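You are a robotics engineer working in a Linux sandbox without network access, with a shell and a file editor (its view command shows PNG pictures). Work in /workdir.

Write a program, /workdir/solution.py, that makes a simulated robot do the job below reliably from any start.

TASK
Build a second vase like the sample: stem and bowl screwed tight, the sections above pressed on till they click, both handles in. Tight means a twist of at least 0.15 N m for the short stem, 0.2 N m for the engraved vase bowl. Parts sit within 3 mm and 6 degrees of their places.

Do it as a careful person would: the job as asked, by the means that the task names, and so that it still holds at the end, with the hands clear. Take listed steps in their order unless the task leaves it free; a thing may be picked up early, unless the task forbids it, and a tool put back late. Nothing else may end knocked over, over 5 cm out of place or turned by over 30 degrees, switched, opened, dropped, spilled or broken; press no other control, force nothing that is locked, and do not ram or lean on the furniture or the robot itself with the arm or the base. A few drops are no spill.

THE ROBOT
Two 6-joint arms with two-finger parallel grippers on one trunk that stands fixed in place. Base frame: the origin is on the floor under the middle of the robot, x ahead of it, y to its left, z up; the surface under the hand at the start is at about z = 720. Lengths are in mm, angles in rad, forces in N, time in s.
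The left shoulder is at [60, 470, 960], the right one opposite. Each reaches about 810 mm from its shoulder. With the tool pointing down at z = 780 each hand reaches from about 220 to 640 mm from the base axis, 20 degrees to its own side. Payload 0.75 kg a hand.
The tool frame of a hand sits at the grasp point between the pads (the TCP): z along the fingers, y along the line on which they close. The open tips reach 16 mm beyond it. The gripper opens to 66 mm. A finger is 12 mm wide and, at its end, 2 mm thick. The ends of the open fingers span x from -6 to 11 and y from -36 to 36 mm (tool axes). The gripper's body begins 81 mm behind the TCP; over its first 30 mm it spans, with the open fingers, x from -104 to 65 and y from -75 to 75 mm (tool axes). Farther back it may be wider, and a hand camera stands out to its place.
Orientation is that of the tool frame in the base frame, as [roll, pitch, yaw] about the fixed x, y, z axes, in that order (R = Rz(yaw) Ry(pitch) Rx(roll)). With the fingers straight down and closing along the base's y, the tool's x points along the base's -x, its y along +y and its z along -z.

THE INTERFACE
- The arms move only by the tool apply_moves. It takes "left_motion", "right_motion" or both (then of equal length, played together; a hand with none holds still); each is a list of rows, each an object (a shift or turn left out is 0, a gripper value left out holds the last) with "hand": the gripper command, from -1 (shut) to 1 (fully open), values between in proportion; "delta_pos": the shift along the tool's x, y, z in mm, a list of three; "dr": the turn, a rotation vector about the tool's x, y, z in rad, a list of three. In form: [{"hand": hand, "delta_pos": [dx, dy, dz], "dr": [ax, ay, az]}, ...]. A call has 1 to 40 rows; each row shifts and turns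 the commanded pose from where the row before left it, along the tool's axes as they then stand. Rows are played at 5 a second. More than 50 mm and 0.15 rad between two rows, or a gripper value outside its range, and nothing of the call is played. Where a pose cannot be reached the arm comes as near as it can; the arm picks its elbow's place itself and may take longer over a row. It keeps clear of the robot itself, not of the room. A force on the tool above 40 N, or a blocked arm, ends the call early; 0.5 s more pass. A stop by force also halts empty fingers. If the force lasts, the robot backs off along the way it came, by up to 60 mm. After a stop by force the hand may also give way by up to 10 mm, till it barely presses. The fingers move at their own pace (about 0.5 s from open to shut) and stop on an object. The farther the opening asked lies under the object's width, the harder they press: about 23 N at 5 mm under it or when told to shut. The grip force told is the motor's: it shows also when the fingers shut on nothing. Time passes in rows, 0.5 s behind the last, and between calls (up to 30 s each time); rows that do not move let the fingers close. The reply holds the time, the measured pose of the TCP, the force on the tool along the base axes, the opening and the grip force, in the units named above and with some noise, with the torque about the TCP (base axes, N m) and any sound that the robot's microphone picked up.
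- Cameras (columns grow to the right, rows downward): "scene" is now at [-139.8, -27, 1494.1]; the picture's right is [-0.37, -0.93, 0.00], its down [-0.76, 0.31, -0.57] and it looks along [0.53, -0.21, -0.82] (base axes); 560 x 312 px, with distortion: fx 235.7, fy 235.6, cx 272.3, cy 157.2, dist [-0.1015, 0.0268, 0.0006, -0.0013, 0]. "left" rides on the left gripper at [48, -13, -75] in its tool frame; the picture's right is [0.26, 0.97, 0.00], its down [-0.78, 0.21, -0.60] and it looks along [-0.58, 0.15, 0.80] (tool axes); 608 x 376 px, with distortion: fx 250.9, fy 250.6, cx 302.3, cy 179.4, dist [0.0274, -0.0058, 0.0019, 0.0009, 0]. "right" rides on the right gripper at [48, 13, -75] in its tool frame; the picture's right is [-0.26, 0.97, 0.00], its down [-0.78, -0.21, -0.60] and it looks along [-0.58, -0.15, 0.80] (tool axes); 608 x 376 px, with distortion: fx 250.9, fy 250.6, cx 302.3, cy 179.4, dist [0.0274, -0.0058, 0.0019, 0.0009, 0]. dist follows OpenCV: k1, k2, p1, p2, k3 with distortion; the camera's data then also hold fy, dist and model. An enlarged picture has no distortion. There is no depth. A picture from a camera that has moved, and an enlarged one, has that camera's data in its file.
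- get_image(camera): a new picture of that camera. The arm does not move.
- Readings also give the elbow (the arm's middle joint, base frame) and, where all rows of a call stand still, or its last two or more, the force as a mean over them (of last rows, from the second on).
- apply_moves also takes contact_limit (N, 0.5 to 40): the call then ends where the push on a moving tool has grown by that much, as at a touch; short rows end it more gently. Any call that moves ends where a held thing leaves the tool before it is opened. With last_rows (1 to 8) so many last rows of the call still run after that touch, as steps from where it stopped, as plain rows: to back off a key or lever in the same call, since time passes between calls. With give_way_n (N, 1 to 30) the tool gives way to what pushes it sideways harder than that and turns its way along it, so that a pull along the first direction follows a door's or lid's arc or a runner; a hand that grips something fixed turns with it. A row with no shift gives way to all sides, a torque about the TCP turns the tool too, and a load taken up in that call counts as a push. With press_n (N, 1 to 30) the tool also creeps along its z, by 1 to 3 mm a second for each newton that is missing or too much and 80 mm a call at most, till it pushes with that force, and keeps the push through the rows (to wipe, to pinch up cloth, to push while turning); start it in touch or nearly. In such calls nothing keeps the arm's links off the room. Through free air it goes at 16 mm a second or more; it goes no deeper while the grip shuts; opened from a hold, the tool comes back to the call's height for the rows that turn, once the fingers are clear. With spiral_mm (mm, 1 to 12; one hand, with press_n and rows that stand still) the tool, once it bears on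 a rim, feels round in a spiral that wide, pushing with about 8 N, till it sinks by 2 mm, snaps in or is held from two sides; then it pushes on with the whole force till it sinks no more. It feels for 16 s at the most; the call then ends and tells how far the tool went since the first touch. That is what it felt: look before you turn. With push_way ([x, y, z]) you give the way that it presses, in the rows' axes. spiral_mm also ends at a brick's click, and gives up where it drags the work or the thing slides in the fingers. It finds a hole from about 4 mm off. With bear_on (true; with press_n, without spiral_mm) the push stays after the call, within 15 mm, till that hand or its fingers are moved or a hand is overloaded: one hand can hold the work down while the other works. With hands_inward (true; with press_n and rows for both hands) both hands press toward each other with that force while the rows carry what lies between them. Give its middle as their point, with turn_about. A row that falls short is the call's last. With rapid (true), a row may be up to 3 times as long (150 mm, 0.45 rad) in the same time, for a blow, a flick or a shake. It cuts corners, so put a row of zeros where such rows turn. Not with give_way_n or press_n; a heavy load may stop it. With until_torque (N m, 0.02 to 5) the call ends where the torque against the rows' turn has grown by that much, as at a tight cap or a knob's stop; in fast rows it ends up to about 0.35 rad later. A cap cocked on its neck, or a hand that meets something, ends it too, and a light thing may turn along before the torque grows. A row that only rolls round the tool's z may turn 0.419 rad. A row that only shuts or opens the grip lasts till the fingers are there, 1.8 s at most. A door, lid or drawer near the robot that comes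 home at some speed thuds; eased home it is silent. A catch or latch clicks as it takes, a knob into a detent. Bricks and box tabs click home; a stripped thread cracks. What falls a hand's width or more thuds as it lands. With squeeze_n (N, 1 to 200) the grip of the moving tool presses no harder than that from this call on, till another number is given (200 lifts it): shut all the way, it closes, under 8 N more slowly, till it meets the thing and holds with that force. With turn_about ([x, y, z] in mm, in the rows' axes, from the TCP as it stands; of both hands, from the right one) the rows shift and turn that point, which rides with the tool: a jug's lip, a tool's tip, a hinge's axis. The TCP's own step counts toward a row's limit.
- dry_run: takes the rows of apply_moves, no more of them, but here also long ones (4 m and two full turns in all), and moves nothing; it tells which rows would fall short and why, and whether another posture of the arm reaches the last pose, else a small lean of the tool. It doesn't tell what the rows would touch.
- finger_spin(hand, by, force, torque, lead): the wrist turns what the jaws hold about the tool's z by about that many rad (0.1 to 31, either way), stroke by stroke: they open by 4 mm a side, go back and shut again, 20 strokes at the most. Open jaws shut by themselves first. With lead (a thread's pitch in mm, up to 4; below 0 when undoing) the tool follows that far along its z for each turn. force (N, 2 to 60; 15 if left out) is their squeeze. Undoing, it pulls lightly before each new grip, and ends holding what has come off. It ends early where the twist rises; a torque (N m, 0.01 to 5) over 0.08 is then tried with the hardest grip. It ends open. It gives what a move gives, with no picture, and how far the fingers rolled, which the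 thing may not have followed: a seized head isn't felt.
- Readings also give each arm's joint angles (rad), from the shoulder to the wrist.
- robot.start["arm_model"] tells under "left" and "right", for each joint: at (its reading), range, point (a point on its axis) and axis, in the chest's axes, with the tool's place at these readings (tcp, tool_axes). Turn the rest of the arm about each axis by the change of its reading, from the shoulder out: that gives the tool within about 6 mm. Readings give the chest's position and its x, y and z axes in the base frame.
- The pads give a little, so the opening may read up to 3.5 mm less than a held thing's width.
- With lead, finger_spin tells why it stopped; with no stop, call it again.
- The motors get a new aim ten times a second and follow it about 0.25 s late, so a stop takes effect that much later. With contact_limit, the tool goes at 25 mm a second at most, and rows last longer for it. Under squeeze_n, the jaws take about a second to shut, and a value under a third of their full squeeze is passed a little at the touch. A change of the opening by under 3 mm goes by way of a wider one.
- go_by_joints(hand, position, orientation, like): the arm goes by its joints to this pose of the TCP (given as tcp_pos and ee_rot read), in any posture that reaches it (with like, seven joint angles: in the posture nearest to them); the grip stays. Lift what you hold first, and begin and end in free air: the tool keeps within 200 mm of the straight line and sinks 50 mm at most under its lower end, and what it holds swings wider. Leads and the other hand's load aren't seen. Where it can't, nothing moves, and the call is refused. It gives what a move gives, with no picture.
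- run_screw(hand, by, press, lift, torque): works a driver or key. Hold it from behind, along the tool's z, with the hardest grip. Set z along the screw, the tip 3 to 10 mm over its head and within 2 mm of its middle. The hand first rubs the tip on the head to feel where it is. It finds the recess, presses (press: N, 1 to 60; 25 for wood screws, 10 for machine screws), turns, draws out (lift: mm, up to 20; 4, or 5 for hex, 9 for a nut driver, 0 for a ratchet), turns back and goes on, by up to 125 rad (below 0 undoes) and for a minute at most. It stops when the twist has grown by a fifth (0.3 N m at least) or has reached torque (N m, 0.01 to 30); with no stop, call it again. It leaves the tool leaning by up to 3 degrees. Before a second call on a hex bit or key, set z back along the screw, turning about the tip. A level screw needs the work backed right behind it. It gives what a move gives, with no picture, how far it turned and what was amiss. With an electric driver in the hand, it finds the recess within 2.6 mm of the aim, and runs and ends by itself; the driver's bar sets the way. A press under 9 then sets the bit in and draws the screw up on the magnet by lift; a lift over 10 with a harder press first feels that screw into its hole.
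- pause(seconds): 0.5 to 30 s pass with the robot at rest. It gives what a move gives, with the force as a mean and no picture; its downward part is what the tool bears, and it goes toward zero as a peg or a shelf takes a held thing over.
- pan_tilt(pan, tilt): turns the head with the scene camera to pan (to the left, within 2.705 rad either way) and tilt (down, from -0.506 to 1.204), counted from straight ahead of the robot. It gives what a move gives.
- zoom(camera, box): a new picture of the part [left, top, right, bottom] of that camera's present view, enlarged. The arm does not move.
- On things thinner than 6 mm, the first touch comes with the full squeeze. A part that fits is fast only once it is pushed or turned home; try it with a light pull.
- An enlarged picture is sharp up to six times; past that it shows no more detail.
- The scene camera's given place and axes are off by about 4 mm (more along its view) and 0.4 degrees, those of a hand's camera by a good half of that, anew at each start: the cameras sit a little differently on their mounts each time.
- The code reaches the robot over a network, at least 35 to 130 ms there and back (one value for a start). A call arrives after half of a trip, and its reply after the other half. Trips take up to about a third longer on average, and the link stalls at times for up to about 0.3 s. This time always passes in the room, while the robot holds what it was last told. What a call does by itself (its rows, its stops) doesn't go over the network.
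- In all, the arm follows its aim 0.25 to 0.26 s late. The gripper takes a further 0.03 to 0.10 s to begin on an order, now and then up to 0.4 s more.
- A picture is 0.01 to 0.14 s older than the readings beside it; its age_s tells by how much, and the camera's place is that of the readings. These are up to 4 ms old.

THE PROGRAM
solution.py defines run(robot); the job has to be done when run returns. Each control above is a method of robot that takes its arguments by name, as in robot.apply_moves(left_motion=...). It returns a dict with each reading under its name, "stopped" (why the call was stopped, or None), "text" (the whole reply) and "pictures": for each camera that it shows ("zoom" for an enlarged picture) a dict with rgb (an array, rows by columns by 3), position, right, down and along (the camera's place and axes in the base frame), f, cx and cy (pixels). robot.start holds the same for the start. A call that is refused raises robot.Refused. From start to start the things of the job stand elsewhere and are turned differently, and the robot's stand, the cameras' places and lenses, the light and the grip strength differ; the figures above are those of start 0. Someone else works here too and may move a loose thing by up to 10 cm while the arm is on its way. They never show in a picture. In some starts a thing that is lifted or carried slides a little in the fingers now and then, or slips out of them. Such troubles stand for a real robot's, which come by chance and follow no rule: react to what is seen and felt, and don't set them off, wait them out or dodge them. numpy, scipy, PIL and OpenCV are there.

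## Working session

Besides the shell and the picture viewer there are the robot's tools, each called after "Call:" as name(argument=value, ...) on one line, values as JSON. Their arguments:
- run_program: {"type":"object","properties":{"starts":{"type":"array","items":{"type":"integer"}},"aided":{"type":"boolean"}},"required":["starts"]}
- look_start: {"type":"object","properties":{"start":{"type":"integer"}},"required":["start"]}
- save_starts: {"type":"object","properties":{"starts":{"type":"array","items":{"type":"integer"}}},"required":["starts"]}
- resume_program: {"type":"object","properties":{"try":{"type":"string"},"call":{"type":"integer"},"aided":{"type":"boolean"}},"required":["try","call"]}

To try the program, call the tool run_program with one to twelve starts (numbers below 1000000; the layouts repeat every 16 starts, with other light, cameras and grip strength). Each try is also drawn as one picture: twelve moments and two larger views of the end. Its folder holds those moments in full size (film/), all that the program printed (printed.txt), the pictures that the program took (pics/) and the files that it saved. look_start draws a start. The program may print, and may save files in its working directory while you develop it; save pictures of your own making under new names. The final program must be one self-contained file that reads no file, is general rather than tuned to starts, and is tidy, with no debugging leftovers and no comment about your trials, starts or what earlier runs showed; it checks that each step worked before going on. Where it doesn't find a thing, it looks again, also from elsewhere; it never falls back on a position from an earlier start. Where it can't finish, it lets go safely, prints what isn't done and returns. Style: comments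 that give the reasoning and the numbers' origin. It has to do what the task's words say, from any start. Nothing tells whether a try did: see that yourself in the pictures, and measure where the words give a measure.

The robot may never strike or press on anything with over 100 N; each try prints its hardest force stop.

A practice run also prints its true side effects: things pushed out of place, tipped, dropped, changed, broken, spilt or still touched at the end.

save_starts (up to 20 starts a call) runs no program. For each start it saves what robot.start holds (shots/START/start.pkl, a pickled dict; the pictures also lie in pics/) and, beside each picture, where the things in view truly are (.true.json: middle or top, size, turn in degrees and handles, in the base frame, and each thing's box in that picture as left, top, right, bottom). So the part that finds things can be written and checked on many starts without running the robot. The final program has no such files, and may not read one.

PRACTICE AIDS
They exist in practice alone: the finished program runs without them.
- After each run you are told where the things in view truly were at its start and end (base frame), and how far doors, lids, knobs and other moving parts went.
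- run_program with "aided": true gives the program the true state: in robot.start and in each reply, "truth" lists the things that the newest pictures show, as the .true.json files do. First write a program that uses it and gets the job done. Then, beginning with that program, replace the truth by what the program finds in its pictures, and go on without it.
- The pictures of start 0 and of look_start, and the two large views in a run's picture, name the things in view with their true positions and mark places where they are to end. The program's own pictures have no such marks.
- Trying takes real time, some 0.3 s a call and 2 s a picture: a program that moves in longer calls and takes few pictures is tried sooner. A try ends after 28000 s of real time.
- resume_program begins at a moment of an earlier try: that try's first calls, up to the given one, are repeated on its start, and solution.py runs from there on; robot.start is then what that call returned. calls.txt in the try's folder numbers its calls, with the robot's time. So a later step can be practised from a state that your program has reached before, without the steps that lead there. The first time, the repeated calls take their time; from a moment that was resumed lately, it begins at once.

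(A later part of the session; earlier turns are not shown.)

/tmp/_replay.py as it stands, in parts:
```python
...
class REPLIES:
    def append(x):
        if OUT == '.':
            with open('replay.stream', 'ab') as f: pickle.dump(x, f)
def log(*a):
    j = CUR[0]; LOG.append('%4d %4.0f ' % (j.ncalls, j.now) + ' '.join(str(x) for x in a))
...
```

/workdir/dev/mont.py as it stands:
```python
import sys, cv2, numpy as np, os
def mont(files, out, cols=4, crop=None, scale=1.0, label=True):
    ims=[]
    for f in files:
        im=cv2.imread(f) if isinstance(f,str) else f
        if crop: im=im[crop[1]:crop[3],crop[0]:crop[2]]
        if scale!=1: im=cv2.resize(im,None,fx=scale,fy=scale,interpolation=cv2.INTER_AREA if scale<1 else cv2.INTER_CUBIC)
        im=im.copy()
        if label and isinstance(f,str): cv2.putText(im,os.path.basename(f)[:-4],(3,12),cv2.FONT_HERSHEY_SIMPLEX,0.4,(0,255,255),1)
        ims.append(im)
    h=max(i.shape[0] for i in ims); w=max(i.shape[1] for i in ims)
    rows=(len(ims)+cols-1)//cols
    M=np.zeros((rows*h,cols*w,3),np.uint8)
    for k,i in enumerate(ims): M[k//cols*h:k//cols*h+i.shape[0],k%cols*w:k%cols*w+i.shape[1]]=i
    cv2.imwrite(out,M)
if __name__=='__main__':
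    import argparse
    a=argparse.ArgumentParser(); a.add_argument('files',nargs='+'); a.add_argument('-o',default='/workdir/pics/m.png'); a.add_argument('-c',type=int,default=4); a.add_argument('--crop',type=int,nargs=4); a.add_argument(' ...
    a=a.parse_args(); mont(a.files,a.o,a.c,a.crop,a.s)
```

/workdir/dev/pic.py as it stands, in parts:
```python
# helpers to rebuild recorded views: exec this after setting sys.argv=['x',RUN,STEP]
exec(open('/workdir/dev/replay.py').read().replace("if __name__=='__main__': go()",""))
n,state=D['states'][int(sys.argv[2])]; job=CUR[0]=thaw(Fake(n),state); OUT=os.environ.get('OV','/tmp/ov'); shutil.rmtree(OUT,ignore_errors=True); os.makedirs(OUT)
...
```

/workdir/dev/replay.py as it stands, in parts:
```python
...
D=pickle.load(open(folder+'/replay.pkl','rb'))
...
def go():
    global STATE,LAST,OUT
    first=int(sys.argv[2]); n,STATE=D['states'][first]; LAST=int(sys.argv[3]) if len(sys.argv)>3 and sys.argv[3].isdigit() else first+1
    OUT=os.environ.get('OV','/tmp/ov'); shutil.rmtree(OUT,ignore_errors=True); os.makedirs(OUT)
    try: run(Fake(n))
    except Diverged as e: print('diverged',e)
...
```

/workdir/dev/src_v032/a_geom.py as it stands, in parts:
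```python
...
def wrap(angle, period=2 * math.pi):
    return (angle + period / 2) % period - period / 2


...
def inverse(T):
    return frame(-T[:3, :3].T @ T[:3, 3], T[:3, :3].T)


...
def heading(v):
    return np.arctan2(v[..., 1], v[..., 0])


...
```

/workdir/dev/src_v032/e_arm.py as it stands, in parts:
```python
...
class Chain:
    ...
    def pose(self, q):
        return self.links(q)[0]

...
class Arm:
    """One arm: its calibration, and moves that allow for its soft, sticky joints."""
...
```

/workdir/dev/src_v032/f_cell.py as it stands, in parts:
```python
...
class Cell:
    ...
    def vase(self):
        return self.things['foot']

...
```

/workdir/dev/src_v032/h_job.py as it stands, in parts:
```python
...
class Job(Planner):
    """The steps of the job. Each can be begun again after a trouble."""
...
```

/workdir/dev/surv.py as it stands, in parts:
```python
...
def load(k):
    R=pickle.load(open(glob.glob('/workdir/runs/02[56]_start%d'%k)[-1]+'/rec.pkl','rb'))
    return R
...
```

```bash
cd /workdir; awk '/STEP 13/{p=1} p' runs/032_start45/log.txt | cut -c1-220 | head -50; echo; awk '/STEP 13/{p=1} p' runs/032_start38/log.txt | cut -c1-220 | head -70
```

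```text
 649 1308 STEP 13 put in the first handle real 1861
 649 1308   take handle right lean 0.65 cost 1.0
 652 1319    confirm block True match 0.83 moved [-1.7 -0.7  0.5] err [-4.4 -0.2]
 655 1324       settle 3 calls [-0.41 -0.22 -1.05] [-0.2  0.4  0.3] elbow 2.45
 657 1327       lower 17.0 [-0.9   0.58  0.57] F [-0.6 -0.2  1.2]
 658 1328       close gap 7.0 of 7.3 hold [46.79  0.51 74.2 ]
 660 1331       block match 0.41 z 6
 660 1331       block match 0.02 z 26
 661 1340       skim 120 load height 37 max 181 end 181
 664 1362    watch left True moved far 241 slope 0.29
 665 1362       regard 0.91 [-1.09  0.24 -0.39] [-0.1 -0.7 -0.7]
 668 1364     observe first vase 579:0.93 top 0:0.00 fing 0.42 part 261:0.92 slid [0.3 0.  0.1] vase [-2.7  0.3 -3.9] cam [-0.   1.2 -0.3] rel [ -5.26 -17.8 ] z 168.8 tilt 1.8
 678 1380       settle 10 calls [-0.21  0.12  0.56] [-0.  -0.1  0.2] elbow 1.58
 680 1380     observe  vase 574:0.93 top 0:0.00 fing 0.46 part 249:0.93 slid [ 0.1 -0.1  0.1] vase [-0.1 -0.6  0.5] cam [-0.3  0.3  0. ] rel [0.32 0.37] z 157.1 tilt 1.2
 696 1405       settle 16 calls [-0.14 -0.12 -0.8 ] [-0.2  0.  -0.3] elbow 1.60
 698 1405     observe  vase 570:0.94 top 0:0.00 fing 0.48 part 256:0.93 slid [ 0.1 -0.  -0.3] vase [-0.2 -0.2  0.3] cam [-0.7  0.1  0.6] rel [0.22 0.06] z 158.9 tilt 2.1
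 702 1411       lower 14.6 [ 0.37  1.48 10.48] F [-0.9 -2.5  4.2]
 702 1411  TROUBLE something is in the way of the right hand lower < lower < insert < _dropping < add_handle < logged
 702 1411  RECOVER
 704 1415       skim 8 load height 166 max 178 end 178
 705 1417    watch left True stays far 241 slope 0.29
 706 1417       regard 0.93 [ 2.08 -0.3  -1.16] [ 0.1  1.6 -0.2]
 709 1419     observe first vase 585:0.95 top 0:0.00 fing 0.43 part 246:0.94 slid [-0.3  0.   0.2] vase [ 0.6  0.8 -0.9] cam [-0.2  0.9 -0.4] rel [ -8.52 -16.87] z 168.2 tilt 1.5
 719 1435       settle 10 calls [-0.19  0.   -2.09] [-0.1  0.1  0.1] elbow 1.61
 721 1435     observe  vase 556:0.92 top 2:0.08 fing 0.42 part 252:0.94 slid [ 0.3  0.1 -0.4] vase [-0.4 -1.1  0.7] cam [-0.4  0.   0.4] rel [0.3  0.64] z 159.7 tilt 1.5
 722 1437       settle 1 calls [0.11 0.11 1.01] [ 0.6  0.3 -0.2] elbow 1.62
 724 1437     observe  vase 550:0.93 top 1:0.04 fing 0.43 part 257:0.89 slid [-0.1 -0.   0.1] vase [0.3 0.2 0.1] cam [-0.1  0.2  0.5] rel [-0.28 -0.12] z 157.1 tilt 1.3
 727 1442       lower 12.8 [-0.08  1.21 10.2 ] F [-0.5 -1.3  3.9]
 727 1442  TROUBLE something is in the way of the right hand lower < lower < insert < _dropping < add_handle < logged
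 727 1442  RECOVER
 729 1445       skim 8 load height 164 max 178 end 178
 730 1447    watch left True stays far 241 slope 0.29
 731 1447       regard 0.85 [ 0.92 -0.36 -1.29] [-0.   0.9 -0.6]
 734 1450     observe first vase 575:0.95 top 0:0.00 fing 0.43 part 254:0.93 slid [-0.  -0.   0.4] vase [ 0.3  0.8 -0.4] cam [0.1 1.1 0. ] rel [ -7.61 -17.13] z 167.4 tilt 1.6
 738 1457       settle 4 calls [-0.06 -0.06 -1.35] [ 0.1 -0.  -0.1] elbow 1.63
 740 1457     observe  vase 546:0.94 top 3:0.12 fing 0.46 part 251:0.92 slid [ 0.4  0.  -0.7] vase [-0.5 -1.1  0.7] cam [-0.3 -0.1  0.8] rel [0.16 0.47] z 159.1 tilt 1.2
 745 1464       settle 5 calls [-0.07  0.11 -0.95] [ 0.2 -0.   0.1] elbow 1.64
 747 1464     observe  vase 544:0.94 top 3:0.12 fing 0.45 part 252:0.92 slid [-0.  -0.  -0.2] vase [ 0.  -0.2  0. ] cam [-0.4 -0.2  0.9] rel [ 0.01 -0.12] z 159.3 tilt 1.4
 751 1470       lower 15.0 [-0.42  0.88 10.01] F [ 0.1 -2.   5.4]
 751 1470  TROUBLE something is in the way of the right hand lower < lower < insert < _dropping < add_handle < logged
 751 1470  RECOVER
 753 1474       skim 7 load height 165 max 178 end 178
 754 1476    watch left True stays far 241 slope 0.29
 755 1476       regard 0.91 [ 1.15 -0.37 -0.07] [ 0.4 -0.3  0.1]
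 758 1479     observe first vase 566:0.94 top 0:0.00 fing 0.44 part 253:0.93 slid [-0.3 -0.   0. ] vase [ 0.4  1.  -0.9] cam [0.  0.7 0. ] rel [ -8.88 -17.14] z 168.5 tilt 1.4
 778 1510       settle 20 calls [-0.14  0.23 -0.82] [-0.1  0.3 -0.3] elbow 1.66
 780 1510     observe  vase 538:0.92 top 3:0.12 fing 0.51 part 249:0.92 slid [ 0.3  0.1 -0.5] vase [-0.3 -0.9  0.7] cam [-0.3 -0.3  0.5] rel [0.04 0.22] z 158.6 tilt 1.0
 784 1516       lower 14.3 [ 0.05  1.89 10.52] F [-0.4 -0.8  6.2]
 784 1516  TROUBLE something is in the way of the right hand lower < lower < insert < _dropping < add_handle < logged
 784 1516  RECOVER

 669 1370 STEP 13 put in the first handle real 1893
 669 1370   take handle right lean 0.65 cost 1.0
 672 1381    confirm block True match 0.70 moved [1.3 0.3 1.4] err [-1.4  1.7]
 675 1386       settle 3 calls [-0.12 -0.39 -0.55] [ 0.3  0.1 -0.1] elbow 2.41
 678 1389       lower 16.6 [-0.06  0.4  -0.05] F [ 0.2 -0.4  2.1]
 679 1391       close gap 7.1 of 7.3 hold [46.39  1.14 73.74]
 681 1394       block match 0.72 z -1
 681 1394       block match 0.01 z 17
 682 1401       skim 117 load height 36 max 179 end 179
 686 1426    watch left True moved far 240 slope 0.29
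 687 1426       regard 0.72 [ 2.89 -1.27  4.56] [ 1.6 -3.8  1.6]
 690 1428     observe first vase 602:0.86 top 4:0.16 fing 0.58 part 244:0.83 slid [-2.9  0.9  4.3] vase [-0.8  0.5 -7.5] cam [ 0.5  1.4 -7.5] rel [ -3.96 -13.87] z 167.3 tilt 2.3
 700 1448       settle 10 calls [-0.27  0.17 -1.97] [ 0.   0.2 -0.1] elbow 1.35
 702 1448     observe  vase 603:0.82 top 0:0.00 fing 0.56 part 232:0.81 slid [ 0.1  0.1 -0.6] vase [ 0.  -0.7  0.4] cam [ 0.8  0.4 -7.4] rel [0.12 0.09] z 160.2 tilt 2.0
 706 1454       lower 15.9 [ 0.15  1.21 10.25] F [ 0.1 -0.8  4.9]
 706 1454  TROUBLE something is in the way of the right hand lower < lower < insert < _dropping < add_handle < logged
 706 1454  RECOVER
 708 1458       skim 6 load height 166 max 172 end 172
 709 1460    watch left True stays far 243 slope 0.31
 710 1460       regard 0.91 [-1.56 -0.92 -5.15] [-0.3  2.2 -3. ]
 713 1462     observe first vase 668:0.90 top 0:0.00 fing 0.55 part 243:0.89 slid [-0.3 -0.1  1.3] vase [0.4 1.1 3.9] cam [ 1.2  1.7 -3.2] rel [ -5.91 -18.22] z 162.6 tilt 2.5
 716 1468       settle 3 calls [-0.21  0.23  0.36] [0.4 0.2 0. ] elbow 1.37
 718 1468     observe  vase 583:0.95 top 0:0.00 fing 0.56 part 244:0.90 slid [ 0.5  0.1 -0.3] vase [ 0.3 -0.8  0.2] cam [ 0.9  0.8 -2.8] rel [-0.32  0.12] z 157.6 tilt 1.2
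 721 1474       lower 13.3 [ 0.51  2.45 11.74] F [-0.4 -0.3  5. ]
 721 1474  TROUBLE something is in the way of the right hand lower < lower < insert < _dropping < add_handle < logged
 721 1474  RECOVER
 723 1477       skim 7 load height 166 max 177 end 177
 724 1479    watch left True stays far 242 slope 0.29
 725 1479       regard 0.87 [-1.11 -0.72  3.44] [ 1.3 -6.6  1.5]
 728 1482     observe first vase 679:0.92 top 0:0.00 fing 0.56 part 245:0.88 slid [ 1.3  0.8 -3.5] vase [-0.4  0.6 -0.2] cam [ 0.6  1.5 -3.2] rel [ -6.44 -21.58] z 168.9 tilt 5.3
 740 1500       settle 12 calls [ 0.11 -0.22 -2.2 ] [-0.   0.2 -0. ] elbow 1.39
 742 1500     observe  vase 582:0.93 top 1:0.04 fing 0.56 part 237:0.88 slid [ 0.5  0.  -0.6] vase [ 0.1 -0.5  0.4] cam [ 0.7  0.9 -2.9] rel [-0.51  0.04] z 160.2 tilt 1.6
 748 1510       settle 6 calls [ 0.11  0.07 -2.44] [-0.   0.2 -0.2] elbow 1.39
 750 1510     observe  vase 572:0.94 top 2:0.08 fing 0.56 part 244:0.88 slid [-0.  -0.  -0.2] vase [-0.1 -0.4  0.1] cam [ 0.7  0.6 -2.7] rel [-0.06  0.18] z 160.7 tilt 1.9
 757 1519       lower 16.4 [0.09 0.86 0.54] F [0.  1.4 0.4]
 759 1519     observe  vase 620:0.90 top 0:0.00 fing 0.56 part 163:0.91 slid [1.5 0.1 0.4] vase [ 0.6  0.6 -0.4] cam [ 1.5  1.1 -3.3] rel [-0.92  0.17] z 144.1 tilt 0.6
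 762 1526 STEP 14 put in the second handle real 2057
 767 1555    watch right True moved far 239 slope 0.14
 770 1557     observe first vase 703:0.84 top 37:0.43 fing 0.31 vase [-1.  -1.4  4.8] cam [-0.7 -0.2  6.2] rel [ 0.07 -0.13] z 243.8 tilt 0.3
 773 1563       settle 3 calls [ 0.49 -0.27 -0.54] [-0.1 -0.1 -0.1] elbow 1.47
 775 1565       lower 7.5 [-0.22  0.03 -0.05] F [ 0.5 -1.8  1.4]
 776 1569       close gap 54.0 of 52.1 hold [  2.14  -2.77 295.79]
 777 1574       orbit 3.2 [-2.87 -4.2  -3.78] F [ 1.  -1.5  1.8] tz 0.23 gap 51.3
 782 1579    lug error 0.44
 784 1587    watch right True stays far 239 slope 0.12
 787 1589     observe first vase 787:0.78 top 100:0.65 fing 0.44 vase [ 5.6 -5.6 -0.4] cam [2.6 3.2 4.5] rel [-0.13 -0.37] z 243.8 tilt 0.7
 790 1595       settle 3 calls [ 0.5   0.27 -0.88] [-0.3  0.1 -0. ] elbow 1.45
 792 1597       lower 7.9 [-0.53  0.17 -0.03] F [ 0.1 -0.7  2. ]
 793 1600       close gap 54.1 of 52.1 hold [  0.98   0.25 295.2 ]
 794 1602       orbit 0.4 [-0.31  0.1  -0.26] F [ 1.3 -2.1  3.5] tz 0.26 gap 53.1
 799 1608    lug error 0.19
 799 1608   take handle right lean 0.45 cost 2.0
 801 1618    confirm block True match 0.69 moved [ 1.5  1.2 -0.7] err [-1.9  1.9]
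 804 1623       settle 3 calls [ 0.11 -0.65  0.11] [0.2 0.  0.1] elbow 2.22
 807 1626       lower 15.9 [-0.15  0.35 -0.06] F [0.9 0.1 1.1]
 808 1628       close gap 7.3 of 7.3 hold [33.13  0.46 80.93]
 810 1630       block match 0.81 z -0
 810 1630       block match 0.04 z 19
 811 1638       skim 103 load height 35 max 180 end 180
 815 1662    watch left True moved far 239 slope 0.30
 816 1662       regard 0.85 [-0.71 -0.69 -0.37] [ 0.6 -3.7  0.3]
 819 1664     observe first vase 852:0.87 top 69:0.38 fing 0.59 part 245:0.84 slid [ 0.6  0.3 -1.3] vase [-1.3  1.5 -3.8] cam [-0.2  2.1 -2.6] rel [ -0.64 -20.96] z 171.6 tilt 0.3
 837 1698       settle 18 calls [0.07 0.6  0.31] [-0.1  0.1 -0.1] elbow 1.11
 839 1698     observe  vase 771:0.87 top 66:0.42 fing 0.62 part 250:0.86 slid [ 0.1 -0.   0.6] vase [ 0.7 -0.2 -0.2] cam [ 0.2  1.8 -2.8] rel [-0.68 -0.26] z 157.5 tilt 1.9
 843 1706       settle 4 calls [ 0.1   0.14 -1.1 ] [-0.1  0.2  0.1] elbow 1.10
 845 1706     observe  vase 757:0.87 top 67:0.37 fing 0.62 part 244:0.85 slid [0.  0.  0.1] vase [-0.1 -0.   0.1] cam [ 0.1  1.6 -2.6] rel [-0.01 -0.07] z 159.1 tilt 2.0
 852 1716       lower 14.8 [-0.2  -0.05 -0.03] F [ 0.3 -0.2  2.9]
 854 1716     observe  vase 789:0.86 top 62:0.48 fing 0.59 part 159:0.91 slid [ 0.5 -0.5  0.2] vase [0.1 0.1 0.2] cam [ 0.4  1.5 -2.6] rel [ 0.21 -0.45] z 143.7 tilt 1.4
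 857 1722 STEP 15 put the block back real 2299
 857 1722 STEP 16 check the vase real 2299
```

```bash
cd /workdir; cat dev/truth.py; python3 dev/truth.py 032_start42 640 670 handle shoulder 2>&1 | cut -c1-250 | head -40; cat dev/t31.py
```

```text
# truth.py RUN FROM TO [words]: the true states in the replies
import pickle,sys,glob
f=glob.glob('/workdir/runs/%s/replay.stream'%sys.argv[1])[0]; words=sys.argv[4:]
with open(f,'rb') as g:
    while g.peek(1):
        n,name,r=pickle.load(g)
        if isinstance(r,str) or not int(sys.argv[2])<=n<=int(sys.argv[3]): continue
        T=[t for t in r.get('truth') or [] if not words or any(w in t['name'] for w in words)]
        if T: print(n,name,' '.join('%s %s y%.0f t%s;'%(t['name'].split()[-1],[int(x) for x in t['centre']],t['yaw'],t['tilt']) for t in T))
640 apply_moves handle [375, 77, 924] y-120 t1; handle [236, -106, 773] y-82 t1; shoulder [393, 111, 873] y61 t0; block [263, -95, 732] y8 t0;
641 apply_moves handle [375, 78, 921] y-120 t1; handle [236, -106, 773] y-82 t1; shoulder [393, 111, 873] y61 t0; block [263, -95, 732] y8 t0;
642 apply_moves handle [374, 78, 921] y-119 t1; handle [236, -106, 773] y-82 t1; shoulder [393, 111, 873] y61 t0; block [263, -95, 732] y8 t0;
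643 zoom handle [374, 78, 921] y-119 t1; handle [236, -106, 773] y-82 t1; shoulder [393, 111, 873] y61 t0; block [263, -95, 732] y8 t0;
644 zoom handle [374, 78, 921] y-119 t1; handle [236, -106, 773] y-82 t1; shoulder [393, 111, 873] y61 t0; block [263, -95, 732] y8 t0;
645 apply_moves handle [374, 78, 917] y-119 t1; handle [236, -106, 773] y-82 t1; shoulder [393, 111, 873] y61 t0; block [263, -95, 732] y8 t0;
646 apply_moves handle [374, 79, 916] y-119 t1; handle [236, -106, 773] y-82 t1; shoulder [393, 112, 873] y61 t0; block [263, -95, 732] y8 t0;
647 apply_moves handle [375, 79, 915] y-119 t1; handle [236, -106, 773] y-82 t1; shoulder [393, 112, 873] y61 t0; block [263, -95, 732] y8 t0;
648 apply_moves handle [375, 79, 915] y-119 t1; handle [236, -106, 773] y-82 t1; shoulder [393, 112, 873] y61 t0; block [263, -95, 732] y8 t0;
649 apply_moves handle [375, 78, 920] y-119 t1; handle [236, -106, 773] y-82 t1; shoulder [393, 112, 873] y61 t0; block [263, -95, 732] y8 t0;
650 apply_moves handle [354, 36, 923] y-119 t1; handle [236, -106, 773] y-82 t1; shoulder [393, 112, 873] y61 t0; block [263, -95, 732] y8 t0;
651 apply_moves handle [352, 38, 940] y-120 t0; handle [236, -106, 773] y-82 t1; shoulder [393, 112, 873] y61 t0; block [263, -95, 732] y8 t0;
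652 zoom handle [352, 38, 940] y-120 t1; handle [236, -106, 773] y-82 t1; shoulder [393, 112, 873] y61 t0; block [263, -95, 732] y8 t0;
653 apply_moves handle [365, 62, 929] y-117 t1; handle [236, -106, 773] y-82 t1; shoulder [393, 112, 873] y61 t0; block [263, -95, 732] y8 t0;
654 zoom handle [365, 62, 929] y-117 t1; handle [236, -106, 773] y-82 t1; shoulder [393, 112, 873] y61 t0; block [263, -95, 732] y8 t0;
655 zoom handle [365, 62, 929] y-117 t1; handle [236, -106, 773] y-82 t1; shoulder [393, 112, 873] y61 t0; block [263, -95, 732] y8 t0;
656 apply_moves handle [377, 74, 922] y-120 t1; handle [236, -106, 773] y-82 t1; shoulder [393, 112, 873] y61 t0; block [263, -95, 732] y8 t0;
657 apply_moves handle [378, 77, 931] y-120 t1; handle [236, -106, 773] y-82 t1; shoulder [393, 112, 873] y61 t0; block [263, -95, 732] y8 t0;
658 apply_moves handle [376, 78, 926] y-120 t1; handle [236, -106, 773] y-82 t1; shoulder [393, 112, 873] y61 t0; block [263, -95, 732] y8 t0;
659 apply_moves handle [375, 78, 921] y-120 t1; handle [236, -106, 773] y-82 t1; shoulder [393, 112, 873] y61 t0; block [263, -95, 732] y8 t0;
660 apply_moves handle [374, 79, 920] y-120 t1; handle [236, -106, 773] y-82 t1; shoulder [393, 112, 873] y61 t0; block [263, -95, 732] y8 t0;
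661 zoom handle [374, 79, 920] y-120 t1; handle [236, -106, 773] y-82 t1; shoulder [393, 112, 873] y61 t0; block [263, -95, 732] y8 t0;
662 zoom handle [374, 79, 920] y-120 t1; handle [236, -106, 773] y-82 t1; shoulder [393, 112, 873] y61 t0; block [263, -95, 732] y8 t0;
663 apply_moves handle [374, 79, 919] y-120 t1; handle [236, -106, 773] y-82 t1; shoulder [393, 112, 873] y61 t0; block [263, -95, 732] y8 t0;
664 apply_moves handle [374, 78, 916] y-120 t1; handle [236, -106, 773] y-82 t1; shoulder [393, 112, 873] y61 t0; block [263, -95, 732] y8 t0;
665 apply_moves handle [374, 79, 916] y-120 t2; handle [236, -106, 773] y-82 t1; shoulder [393, 112, 873] y61 t0; block [263, -95, 732] y8 t0;
666 apply_moves handle [375, 79, 916] y-120 t1; handle [236, -106, 773] y-82 t1; shoulder [393, 112, 873] y61 t0; block [263, -95, 732] y8 t0;
667 apply_moves handle [375, 79, 920] y-120 t1; handle [236, -106, 773] y-82 t1; shoulder [393, 112, 873] y61 t0; block [263, -95, 732] y8 t0;
668 apply_moves handle [353, 38, 922] y-120 t1; handle [236, -106, 773] y-82 t1; shoulder [393, 112, 873] y61 t0; block [263, -95, 732] y8 t0;
669 apply_moves handle [352, 39, 939] y-120 t0; handle [236, -106, 773] y-82 t1; shoulder [393, 112, 873] y61 t0; block [263, -95, 732] y8 t0;
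670 zoom handle [352, 39, 939] y-120 t0; handle [236, -106, 773] y-82 t1; shoulder [393, 112, 873] y61 t0; block [263, -95, 732] y8 t0;
# every insertion in the logs: the error before lowering, the drift, the outcome and the error seen afterwards
import glob,re,sys,numpy as np
np.set_printoptions(precision=2,suppress=True)
num=r'-?\d+\.?\d*'
rows=[]
for f in sorted(sum((glob.glob('/workdir/runs/%s_start*/log.txt'%r) for r in sys.argv[1:]),[])):
    L=open(f).read().split('\n'); step=None; hand=None
    for i,l in enumerate(L):
        if ' STEP ' in l: step=' '.join(l.split()[4:-2])
        if ' watch ' in l: hand={'left':'right','right':'left'}[l.split()[3]]
        if ' lower ' in l and 'TROUBLE' not in l and 'observe' in L[i-1] and ' part ' in L[i-1] and 'rel' in L[i-1]:
            rel=np.array(re.findall(num,L[i-1].split('rel')[1]),float); low=np.array(re.findall(num,l.split('lower')[1]),float)
            bad='in the way' in L[i+1]; after=None
            if not bad:
                for m in L[i+1:i+14]:
                    if 'observe' in m and 'rel' in m: after=np.array(re.findall(num,m.split('rel')[1]),float); break
            rows.append((step,hand,f.split('/')[-2],rel,low,bad,after))
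import collections
G=collections.defaultdict(list)
for r in rows: G[r[0].split()[-1],r[1]].append(r)
for k,v in G.items():
    A=np.array([r[6][:2] for r in v if r[6] is not None]).reshape(-1,2)
    print(k,len(v),'blocked',sum(r[5] for r in v),'after mean',A.mean(0) if len(A) else '','sd',A.std(0) if len(A) else '')
for r in G['handle','right']+G['handle','left']: print(r[2],r[1],'before',r[3],'low',r[4][:4],'BAD' if r[5] else '   ',r[6])
```

```bash
cd /workdir; export OMP_NUM_THREADS=1 OPENBLAS_NUM_THREADS=1; OV=/tmp/ov timeout 300 python3 dev/replay.py 032_start42 13 14 | tail -3; ls /tmp/ov | head -30
```

```text
893 add_handle (1,) Trouble: something is in the way of the right hand
Not done: put in the first handle; put in the second handle; put the block back; check the vase
 909 1571 END real 39 cpu 39
0584_pin_down.jpg
0593_pin_down.jpg
0599_track.jpg
0601_observe.jpg
0602_observe.jpg
0621_observe.jpg
0622_observe.jpg
0643_observe.jpg
0644_observe.jpg
0652_track.jpg
0654_observe.jpg
0655_observe.jpg
0661_observe.jpg
0662_observe.jpg
0670_track.jpg
0672_observe.jpg
0673_observe.jpg
0693_observe.jpg
0694_observe.jpg
0702_track.jpg
0704_observe.jpg
0705_observe.jpg
0711_observe.jpg
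0712_observe.jpg
0719_track.jpg
0721_observe.jpg
0722_observe.jpg
0726_observe.jpg
0727_observe.jpg
0735_observe.jpg
```

```bash
cd /workdir; python3 dev/mont.py /tmp/ov/0643_observe.jpg /tmp/ov/0644_observe.jpg /tmp/ov/0601_observe.jpg /tmp/ov/0602_observe.jpg -c 2; cd dev; python3 t31.py 029 031 032 | cut -c1-200
```

```text
('bead', 'left') 25 blocked 0 after mean [-0.42  0.15] sd [0.24 0.39]
('stem', 'left') 32 blocked 2 after mean [-0.04  0.1 ] sd [0.26 0.3 ]
('bowl', 'left') 16 blocked 0 after mean [ 0.03 -0.19] sd [0.13 0.18]
('band', 'left') 28 blocked 0 after mean [ 0.1  -0.06] sd [0.26 0.18]
('shoulder', 'left') 27 blocked 0 after mean [ 0.03 -0.05] sd [0.15 0.23]
('collar', 'left') 26 blocked 0 after mean [-0.23  0.1 ] sd [0.19 0.15]
('neck', 'left') 27 blocked 3 after mean [0.04 0.2 ] sd [0.1  0.08]
('knop', 'left') 19 blocked 0 after mean [0.01 0.18] sd [0.21 0.17]
('mouth', 'left') 23 blocked 1 after mean [0.44 0.42] sd [0.34 0.45]
('handle', 'right') 65 blocked 26 after mean [-0.48  0.06] sd [0.45 0.41]
('stem', 'right') 4 blocked 2 after mean [ 0.17 -0.36] sd [0.15 0.02]
('bowl', 'right') 15 blocked 1 after mean [-0.14  0.13] sd [0.16 0.18]
('bead', 'right') 8 blocked 0 after mean [-0.27  0.11] sd [0.2  0.49]
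('collar', 'right') 1 blocked 0 after mean [-0.52 -0.19] sd [0. 0.]
('knop', 'right') 11 blocked 5 after mean [ 0.03 -0.22] sd [0.2  0.23]
('mouth', 'right') 3 blocked 0 after mean [ 0.   -0.02] sd [0.   0.06]
('neck', 'right') 2 blocked 0 after mean [-0.15 -0.1 ] sd [0.03 0.02]
('shoulder', 'right') 1 blocked 0 after mean [-0.19 -0.04] sd [0. 0.]
029_start10 right before [ -0.37   0.13 159.     0.2 ] low [14.7  -0.33  0.03  0.32]     [ -0.76   0.41 144.2    0.4 ]
029_start10 right before [ -0.23   0.25 159.6    0.  ] low [15.3  -0.15 -0.23 -0.01]     [ -0.78   0.37 143.8    0.4 ]
029_start13 right before [ -0.22  -0.04 159.     0.2 ] low [14.7   0.68  0.84 -0.05]     [ -0.41  -0.34 143.6    1.4 ]
029_start13 right before [ -0.11   0.35 159.7    0.1 ] low [15.4   0.46  1.36  0.24]     [ -0.43  -0.66 144.     2.  ]
029_start2 right before [ -0.13  -0.03 160.2    0.1 ] low [15.9  -0.43 -0.41  0.12]     [ -0.04  -0.18 144.2    0.1 ]
029_start2 right before [  0.02  -0.43 161.     0.3 ] low [16.7  -0.64  0.24 -0.41]     [ -1.53  -0.1  143.2    0.2 ]
029_start3 right before [ -0.1   -0.43 156.7    0.5 ] low [12.4   0.32  0.13 -0.25]     [  0.1   -0.04 143.8    0.5 ]
029_start3 right before [  0.4    0.09 157.7    0.2 ] low [13.4  -0.38 -0.01  0.34]     [ -1.49   0.73 144.2    1.1 ]
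029_start7 right before [  0.2    0.11 160.2    0.1 ] low [15.9  -0.03  0.19  0.36]     [ -0.25   0.19 143.6    0.5 ]
029_start8 right before [ -0.09   0.12 159.2    0.1 ] low [14.9  -0.36  0.09  0.31]     [ -0.87   0.26 144.7    0.4 ]
029_start8 right before [  0.11  -0.21 158.4    0.1 ] low [14.1  -0.93 -0.03  0.01]     [ -0.41  -0.2  143.7    0.1 ]
029_start9 right before [ -0.4    0.18 158.3    0.3 ] low [14.    0.07  0.53  0.17]     [  0.15   0.3  144.1    0.1 ]
029_start9 right before [ -0.15   0.17 156.9    0.8 ] low [12.6  -0.88  0.02  0.21]     [ -0.4    0.28 144.8    0.7 ]
031_start0 right before [ -0.22   0.09 158.2    0.3 ] low [13.9   0.84  1.29  0.01]     [ -0.32  -0.22 143.5    1.3 ]
031_start0 right before [ -0.06   0.12 160.2    0.4 ] low [15.9  -0.33  0.29 10.36] BAD None
031_start0 right before [  0.38  -0.07 160.4    0.2 ] low [16.1  -0.8  -0.47  0.27]     [ -0.25  -0.28 143.7    0.1 ]
031_start1 right before [ -0.32  -0.21 159.     0.2 ] low [14.7  -0.17 -0.24  0.  ]     [ -0.41   0.31 143.5    0.  ]
031_start11 right before [ -0.11  -0.03 158.9    0.3 ] low [14.6  -0.48 -0.17 10.23] BAD None
031_start11 right before [ -0.36   0.19 159.4    0.5 ] low [15.1  -0.38  0.1  12.31] BAD None
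031_start11 right before [  0.38   0.18 160.5    0.2 ] low [16.2  -0.67 -0.25 10.92] BAD None
031_start11 right before [ -0.14   0.22 160.4    0.4 ] low [16.1  -0.68 -0.11 10.47] BAD None
031_start11 right before [ -0.17   0.22 159.9    0.1 ] low [15.6   0.16  0.68 -0.25]     [ -0.2   -0.26 143.9    1.3 ]
031_start11 right before [  0.2   -0.33 158.8    0.3 ] low [14.5  -0.55 -0.36  0.15]     [ -0.39  -0.23 143.9    0.3 ]
031_start14 right before [  0.12  -0.02 158.4    0.1 ] low [14.1  -0.46 -0.36  0.14]     [ -0.03  -0.25 143.8    0.2 ]
031_start14 right before [  0.02   0.04 160.3    0.1 ] low [16.   -0.01 -0.1  -0.23]     [ -1.37   0.87 143.9    0.9 ]
031_start2 right before [ -0.26   0.19 159.7    0.2 ] low [15.4   0.27  1.46 10.01] BAD None
031_start2 right before [  0.11   0.17 158.9    0.3 ] low [14.6  -0.26 -0.08 -0.7 ]     [ -0.42  -0.05 143.8    0.2 ]
031_start2 right before [  0.02   0.28 161.1    0.3 ] low [16.8   0.99  1.93 10.32] BAD None
031_start2 right before [  0.2    0.16 159.1    0.3 ] low [14.8  -0.08  1.51 10.43] BAD None
031_start2 right before [  0.18  -0.06 157.8    0.1 ] low [13.5  -0.26  0.25  0.49]     [ -0.3   -0.13 144.8    0.3 ]
031_start6 right before [ -0.25  -0.07 158.9    0.1 ] low [14.6   0.37  0.81  0.36]     [ -0.34  -0.26 144.3    1.4 ]
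031_start7 right before [ -0.19  -0.08 160.     0.6 ] low [15.7   0.58  0.61  0.36]     [ -0.28  -0.11 144.     1.4 ]
031_start7 right before [  0.43   0.06 157.6    0.4 ] low [13.3  -0.15 -0.03  0.45]     [ -1.5    1.07 144.2    1.5 ]
031_start8 right before [  0.43  -0.11 158.3    0.4 ] low [14.    0.2   0.44 -0.1 ]     [  0.01  -0.24 143.8    0.4 ]
031_start8 right before [ -0.18  -0.22 157.9    0.4 ] low [13.6  -0.95 -1.    0.01]     [ -0.35  -0.23 144.3    0.4 ]
032_start12 right before [  0.03   0.11 158.5    1.9 ] low [14.2  -0.1  -0.18  0.58]     [ -0.1   0.3 144.3   1.8]
032_start12 right before [ -0.24  -0.   158.1    1.6 ] low [13.8   0.03  0.37  0.4 ]     [ -1.03   0.56 144.8    1.3 ]
032_start33 right before [ -0.35   0.09 159.     1.7 ] low [14.7  -0.28  0.24 -0.44]     [ -0.78   0.38 143.7    1.5 ]
032_start33 right before [  0.04   0.37 159.3    2.4 ] low [15.   -0.26  0.05 -0.12]     [ -0.83   0.78 143.9    2.2 ]
032_start38 right before [  0.12   0.09 160.2    2.  ] low [15.9   0.15  1.21 10.25] BAD None
032_start38 right before [ -0.32   0.12 157.6    1.2 ] low [13.3   0.51  2.45 11.74] BAD None
032_start38 right before [ -0.06   0.18 160.7    1.9 ] low [16.4   0.09  0.86  0.54]     [ -0.92   0.17 144.1    0.6 ]
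032_start38 right before [ -0.01  -0.07 159.1    2.  ] low [14.8  -0.2  -0.05 -0.03]     [  0.21  -0.45 143.7    1.4 ]
032_start39 right before [ -0.41   0.02 156.7    1.  ] low [12.4   0.47  0.34 -0.18]     [ -0.59   0.21 143.6    1.  ]
032_start39 right before [  0.03   0.25 158.4    1.5 ] low [14.1  -0.55 -0.31 -0.03]     [ -0.33  -0.41 143.7    1.1 ]
032_start41 right before [ -0.17   0.06 157.3    1.6 ] low [13.   -0.41  0.22  0.34]     [ -0.62   0.55 144.1    1.6 ]
032_start41 right before [ -0.2    0.03 158.6    1.5 ] low [14.3  -0.23  0.95 -0.15]     [ -0.15  -0.39 143.7    0.8 ]
032_start42 right before [  0.11   0.08 159.5    1.8 ] low [15.2   0.62  1.26  9.71] BAD None
032_start42 right before [ -0.22   0.31 159.2    1.6 ] low [14.9   0.33  0.85 10.32] BAD None
032_start42 right before [ -0.08  -0.13 159.3    1.6 ] low [15.    0.4   1.39 10.28] BAD None
032_start42 right before [  0.09   0.16 157.3    1.5 ] low [13.    0.26  0.84 10.33] BAD None
032_start42 right before [  0.13   0.23 160.2    1.8 ] low [15.9   0.18  0.21 10.28] BAD None
032_start42 right before [  0.16  -0.35 158.9    1.9 ] low [14.6   0.42  1.98 10.37] BAD None
032_start42 right before [ -0.03   0.06 158.1    1.3 ] low [13.8   0.71  2.16 11.25] BAD None
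032_start42 right before [ -0.32   0.24 157.7    1.6 ] low [13.4   0.13  1.   10.7 ] BAD None
032_start42 right before [  0.17   0.31 158.5    1.7 ] low [14.2   0.62  1.08 10.25] BAD None
032_start45 right before [  0.22   0.06 158.9    2.1 ] low [14.6   0.37  1.48 10.48] BAD None
032_start45 right before [ -0.28  -0.12 157.1    1.3 ] low [12.8  -0.08  1.21 10.2 ] BAD None
032_start45 right before [  0.01  -0.12 159.3    1.4 ] low [15.   -0.42  0.88 10.01] BAD None
032_start45 right before [  0.04   0.22 158.6    1.  ] low [14.3   0.05  1.89 10.52] BAD None
032_start45 right before [  0.1    0.27 159.     1.7 ] low [14.7  -0.57  1.57 10.73] BAD None
032_start45 right before [  0.01   0.31 157.5    0.6 ] low [13.2  -0.38  1.17 10.96] BAD None
032_start45 right before [  0.19  -0.3  158.2    1.2 ] low [13.9  -0.81  1.95 11.49] BAD None
032_start46 right before [ -0.14   0.23 157.7    1.8 ] low [13.4  -0.09  0.44  0.48]     [ -0.46   0.05 144.5    0.9 ]
032_start46 right before [ -0.33   0.25 158.     1.9 ] low [13.7   0.41  0.09 -0.01]     [  0.02  -0.61 143.7    0.8 ]
```

View /workdir/pics/m.png

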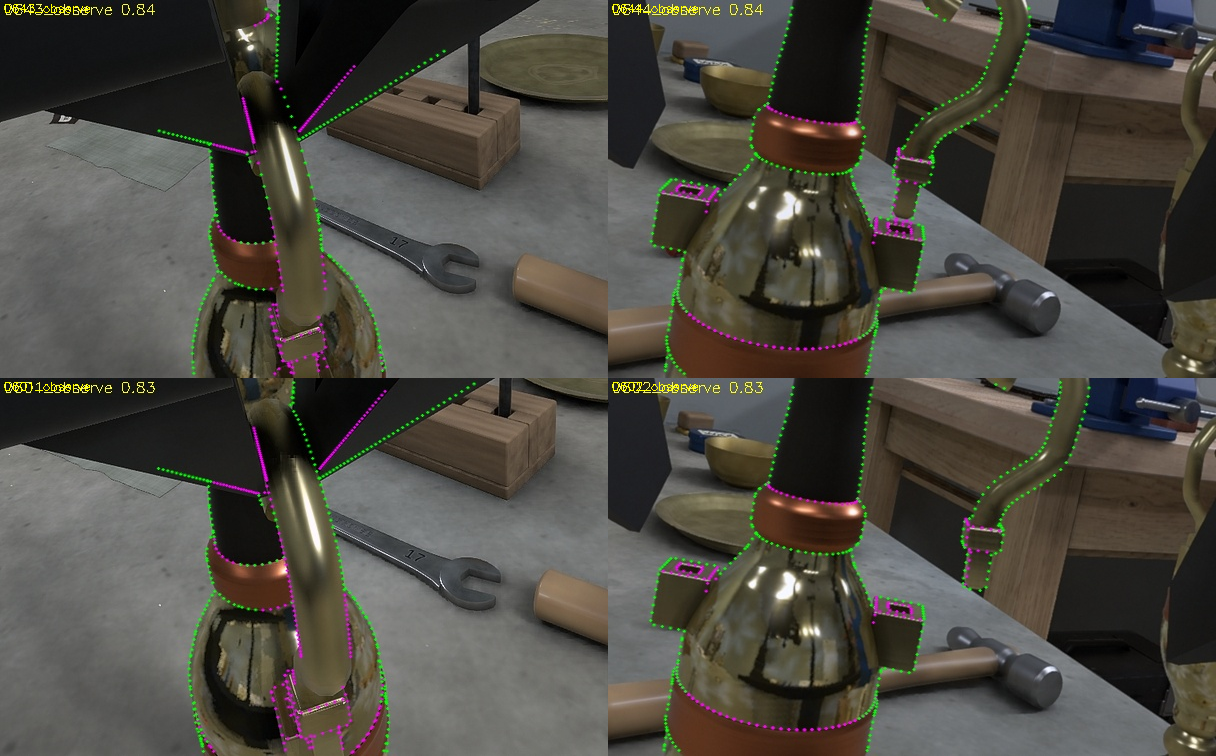

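```bash
cd /workdir/dev; cat replay.py; cat > t35.py <<'E'
# t35.py RUN...: the steps of each handle insertion's lowering, from the readings
import pickle,sys,re,numpy as np
np.set_printoptions(precision=2,suppress=True,linewidth=200)
for run in sys.argv[1:]:
    L=open('/workdir/runs/%s/log.txt'%run).read().split('\n'); R={}
    with open('/workdir/runs/%s/replay.stream'%run,'rb') as g:
        while g.peek(1):
            n,name,r=pickle.load(g)
            if not isinstance(r,str) and 'right_tcp_pos' in r: R[n]=(np.array(r['right_tcp_pos']),np.array(r['right_joint angles'])[[0,1,3,4,5,6]],np.array(r['right_wrist_force']))
    step=''
    for i,l in enumerate(L):
        if ' STEP ' in l: step=l
        if 'handle' in step and ' lower ' in l and 'TROUBLE' not in l and 'observe' in L[i-1] and ' part ' in L[i-1]:
            a,b=int(L[i-1].split()[0]),int(l.split()[0]); ks=[k for k in R if a-6<k<=b]; first=max(k for k in ks if k<=a)
            print(run,a,'BAD' if 'in the way' in L[i+1] else 'ok', L[i-1].split('rel')[1],'q',R[first][1])
            for p,k in zip(ks,ks[1:]):
                if k<=a+4: print('    ',k,'*' if k>a else ' ',R[k][0]-R[p][0],(1000*(R[k][1]-R[p][1])).round(),R[k][2])
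E
python3 t35.py 032_start42 | head -60
```

```text
# replay.py RUN FIRST [LAST] [own]: replays steps offline against the recorded replies; overlays go to /tmp/ov
import sys,glob,pickle,os,shutil
os.environ['OMP_NUM_THREADS']=os.environ['OPENBLAS_NUM_THREADS']='1'
folder=glob.glob('/workdir/runs/%s'%(sys.argv[1].rstrip('/') if 'start' in sys.argv[1] else sys.argv[1]+'*'))[0]
src=open(folder+'/solution.py').read() if 'own' in sys.argv else ''.join(open(f).read() for f in sorted(glob.glob('/workdir/src/[a-z]_*.py'))+['/workdir/dev/wrap.py'])
open('/tmp/_replay%s.py' % os.environ.get('OV','')[-1:] + '','w').write(src); exec(compile(src,'/tmp/_replay%s.py' % os.environ.get('OV','')[-1:] + '','exec'))
D=pickle.load(open(folder+'/replay.pkl','rb'))
if 'replies' not in D:
    D['replies']=[]
    with open(folder+'/replay.stream','rb') as f:
        while f.peek(1): D['replies'].append(pickle.load(f))
class Diverged(BaseException): pass
class Fake:
    class Refused(Exception): pass
    def __init__(s,n): s.start=D['start']; s.queue=[r for r in D['replies'] if r[0]>n]
    def __getattr__(s,name):
        def f(**kw):
            if not s.queue or s.queue[0][1]!=name: raise Diverged(name,s.queue[0][:2] if s.queue else None)
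            _,_,r=s.queue.pop(0)
            if isinstance(r,str): raise s.Refused(r)
            return {**r,'pictures':{k:{**p,'rgb':cv2.imdecode(p['rgb'],1)} for k,p in r['pictures'].items()}}
        return f
def go():
    global STATE,LAST,OUT
    first=int(sys.argv[2]); n,STATE=D['states'][first]; LAST=int(sys.argv[3]) if len(sys.argv)>3 and sys.argv[3].isdigit() else first+1
    OUT=os.environ.get('OV','/tmp/ov'); shutil.rmtree(OUT,ignore_errors=True); os.makedirs(OUT)
    try: run(Fake(n))
    except Diverged as e: print('diverged',e)
if __name__=='__main__': go()
032_start42 644 BAD  [0.11 0.08] z 159.5 tilt 1.8 q [ 1.07  0.56  1.21 -0.06  0.69  0.02]
     640   [-1.  -0.2 -5.2] [  2.   2.  14.  -1. -16.   0.] [0.5 0.9 0.1]
     641   [ 0.   0.3 -3. ] [ 0.  3.  4. -2. -5.  0.] [0.5 1.1 1. ]
     642   [-0.9  0.7 -0.2] [ 2.  0.  0. -2.  0.  1.] [0.8 0.1 0.6]
     645 * [-0.7 -0.4 -3.2] [  1.   2.  10.  -2. -12.   0.] [0.5 0.9 1.4]
     646 * [ 0.3  0.8 -1.9] [ 0.  4.  0.  0. -5.  0.] [-0.2 -0.5  2.1]
     647 * [ 0.3  0.5 -0.1] [-1.  0.  3.  0. -7.  0.] [ 0.  -1.   3.9]
     648 * [ 0.4  0.4 -0.2] [ 0.  0.  2.  0. -6.  0.] [ 0.3 -0.6  4.5]
032_start42 662 BAD  [-0.22  0.31] z 159.2 tilt 1.6 q [ 1.07  0.56  1.24 -0.07  0.64  0.04]
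     658   [-2.   1.4 -5.1] [  6.   6.  10.  -7. -17.  11.] [0.3 0.3 1.1]
     659   [-1.1  0.2 -4. ] [  1.   1.  13.  -4. -14.   3.] [1.6 0.6 1.4]
     660   [-0.6  0.6 -1.3] [ 2.  2.  0. -1.  0.  5.] [1.8 0.8 0.4]
     663 * [-0.4  0.3 -1.1] [ 0.  0.  3. -2. -5.  0.] [0.5 0.6 0.9]
     664 * [-0.3 -0.6 -2.5] [ 0.  2.  7.  0. -7.  0.] [1.2 0.3 1.4]
     665 * [ 0.4  0.4 -0.9] [ 0.  0.  2. -2. -9.  0.] [ 0.8 -1.   3.4]
     666 * [ 0.3  0.9 -0.1] [  0.   0.   5.   0. -10.   0.] [1.8 0.  5.8]
032_start42 694 BAD  [-0.08 -0.13] z 159.3 tilt 1.6 q [ 1.07  0.54  1.27 -0.05  0.61  0.02]
     690   [-1.   0.6 -1. ] [ 4.  2.  2. -4. -4.  6.] [1.8 1.3 0.9]
     691   [-0.3  0.1 -0.5] [0. 0. 0. 0. 0. 0.] [ 0.2 -0.7  0.3]
     692   [ 0.   0.1 -0.3] [ 2.  0.  0. -1. -1.  1.] [0.2 0.1 1.1]
     695 * [-0.3  0.6 -2.1] [ 0.  3.  1.  1. -4.  0.] [0.9 0.9 1.3]
     696 * [ 0.   0.1 -2.2] [ 0.  2.  6.  0. -7.  0.] [-0.4 -1.   1.4]
     697 * [ 0.4  0.4 -0.3] [ 0.  0.  3.  0. -9.  0.] [-0.5 -1.7  3.6]
     698 * [ 0.1  0.5 -0.1] [ 0.  0.  2.  0. -7.  2.] [-0.7 -1.5  4.3]
032_start42 712 BAD  [0.09 0.16] z 157.3 tilt 1.5 q [ 1.07  0.54  1.29 -0.06  0.58  0.03]
     708   [-0.1  0.5  0.1] [ 0.  0.  0. -2. -3.  2.] [0.5 0.1 1.3]
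     709   [ 0.   0.2 -1.3] [ 0.  2.  0. -2. -4.  2.] [0.8 0.  0.4]
     710   [-1.2  0.  -2.4] [ 2.  2.  8. -2. -7.  3.] [0.5 0.9 1. ]
     713 * [ 0.   0.6 -1.1] [ 1.  0.  2.  0. -7.  0.] [0.9 0.8 0.7]
     714 * [ 0.  -0.1 -1.4] [ 0.  2.  4. -1. -5.  0.] [ 1.2 -0.7  2. ]
     715 * [ 0.2  0.5 -0.2] [ 0.  0.  3.  0. -7.  2.] [-0.7 -0.9  4.7]
032_start42 736 BAD  [0.13 0.23] z 160.2 tilt 1.8 q [ 1.07  0.53  1.29 -0.06  0.57  0.04]
     732   [ 4.  -2.5  7.8] [-10.  -7. -16.  21.  23. -17.] [0.  0.5 1. ]
     733   [-2.2  1.  -3. ] [  3.   1.  10.  -7. -14.  10.] [0.4 0.4 0.9]
     734   [-0.8  0.6 -2. ] [ 4.  2.  2. -4. -2.  5.] [1.3 1.3 0.3]
     737 * [-0.6 -0.6 -2.5] [ 0.  0.  9.  0. -9.  0.] [0.7 0.7 0.8]
     738 * [-0.3  0.  -2.6] [  0.   2.   7.   0. -10.   0.] [-0.3  0.2  1.4]
     739 * [ 0.5  0.6 -0.4] [ 0.  2.  0.  0. -5.  0.] [ 0.3 -0.9  1. ]
     740 * [ 0.3  0.3 -0.1] [ 0.  0.  1. -2. -4.  0.] [-1.7 -1.7  4.6]
032_start42 801 BAD  [ 0.16 -0.35] z 158.9 tilt 1.9 q [ 1.07  0.53  1.31 -0.05  0.55  0.02]
     797   [-0.7  0.  -3. ] [  2.   2.   7.  -2. -10.   4.] [1.  1.6 1.5]
     798   [-0.4  0.3 -0.6] [ 0.  2.  2. -2. -2.  2.] [-0.1 -0.3  0.6]
     799   [ 0.   0.3 -0.8] [ 0.  2.  0.  0. -2.  0.] [-0.1 -0.9  0.7]
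     802 * [ 0.1  0.8 -2.8] [ 2.  3.  2. -1. -8.  1.] [0.4 0.7 1. ]
     803 * [ 0.   0.5 -1.1] [ 0.  2.  1.  0. -6.  0.] [ 0.3 -0.1  2.7]
     804 * [ 0.1  0.2 -0.1] [ 0.  2.  0.  0. -1.  0.] [-0.3 -1.3  3.4]
     805 * [ 0.1  0.6 -0.3] [ 0.  0.  4.  0. -9.  0.] [-0.9 -1.9  4.6]
032_start42 818 BAD  [-0.03  0.06] z 158.1 tilt 1.3 q [ 1.07  0.53  1.31 -0.06  0.54  0.04]
     814   [-0.6  1.2 -3.1] [ 4.  7.  0. -4. -5.  7.] [-0.7 -0.6  0.6]
     815   [-0.7  0.6 -1.7] [ 2.  4.  0. -3. -2.  4.] [-0.2 -1.5 -0.4]
     816   [-0.3  0.5 -0.8] [ 1.  1.  0. -2. -2.  3.] [ 0.4 -0.6  0.5]
     819 * [ 0.1  1.2 -1.4] [ 0.  4.  2.  2. -8.  0.] [-0.4  0.9  0.6]
     820 * [ 0.2  0.6 -1.1] [ 0.  2.  2.  0. -9.  0.] [-0.3  0.6  4. ]
     821 * [0.2 0.5 0. ] [ 0.  0.  2.  0. -7.  0.] [0.  0.6 4.3]
032_start42 843 BAD  [-0.32  0.24] z 157.7 tilt 1.6 q [ 1.07  0.53  1.32 -0.07  0.53  0.04]
     841   [-0.1 -0.1 -0.3] [0. 2. 1. 0. 0. 0.] [0.3 0.3 0.2]
     844 * [ 0.1  0.5 -1.9] [ 0.  1.  2. -2. -8.  2.] [0.9 0.7 0.4]
     845 * [-0.3  0.4 -0.9] [ 0.  0.  5.  0. -9.  0.] [-0.4 -1.1  4.2]
     846 * [ 0.1  0.3 -0.1] [ 0.  0.  2.  0. -5.  0.] [ 0.1 -1.   4.4]
032_start42 889 BAD  [0.17 0.31] z 158.5 tilt 1.7 q [ 1.07  0.52  1.33 -0.05  0.51  0.03]
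```

```bash
cd /workdir/dev; cat > t36.py <<'E'
# t36.py RUN: the peg's believed place in the socket's frame during each lowering
import sys,os,io,contextlib
name=sys.argv[1]; sys.argv=['x',name,'13','15','own']
exec(open('/workdir/dev/replay.py').read().replace("if __name__=='__main__': go()",""))
if 13 not in D['states']: sys.exit()
overlay=lambda *a: np.zeros((4,4,3),np.uint8)
out=[]
_ins,_shift,_lower,_obs=Job.insert,Arm.shift,Arm.lower,Job.observe
cur={}
def peg(arm):
    j=arm.cell; T=inverse(j.vase.pose@cur['goal'])@arm.held.pose; return T[:3,3]
def ins(s,arm,goal,*a,**k):
    cur['goal']=goal; cur['in']=True
    try: return _ins(s,arm,goal,*a,**k)
    finally: cur['in']=False
def low(s,by,stride,**k):
    if not cur.get('in'): return _lower(s,by,stride,**k)
    cur['tr']=[peg(s)]; ok=False; n=s.cell.ncalls
    try: _lower(s,by,stride,**k); ok=True
    finally:
        tr=np.array(cur.pop('tr')); 
        d=heading((s.cell.vase.pose@cur['goal'])[:3,0])-heading(s.chain.shoulder-s.cell.vase.place)
        out.append('%s %d %s dir %3.0f '%(name,n,'ok ' if ok else 'BAD',math.degrees(wrap(d)))+' '.join('(%5.2f %5.2f %4.1f)'%tuple(p) for p in tr[:5])+(' end (%5.2f %5.2f %4.1f)'%tuple(tr[-1])))
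        cur['after']=ok
def sh(s,*a,**k):
    _shift(s,*a,**k)
    if 'tr' in cur: cur['tr'].append(peg(s))
def obs(s,arm,*a,**k):
    r=_obs(s,arm,*a,**k)
    if cur.pop('after',False): out[-1]+=' seen (%5.2f %5.2f %4.1f)'%tuple(peg(arm))
    return r
Job.insert,Arm.shift,Arm.lower,Job.observe=ins,sh,low,obs
if '_insert' in globals(): pass
with contextlib.redirect_stdout(io.StringIO()): go()
print('\n'.join(out))
E
export OMP_NUM_THREADS=1 OPENBLAS_NUM_THREADS=1
(for r in $(ls ../runs | grep -E '^(029|031)_'); do OV=/tmp/ov1 python3 t36.py $r; done > /tmp/a.txt 2>&1 &  for r in $(ls ../runs | grep -E '^032_'); do OV=/tmp/ov2 python3 t36.py $r; done > /tmp/b.txt 2>&1; wait); grep -v '^$' /tmp/a.txt | cut -c1-190;  grep -v '^$' /tmp/b.txt | cut -c1-190
```

```text
Still running in the background as job /tmp/bash_jobs.1000/aca663ba2547 (pid 11184).
```

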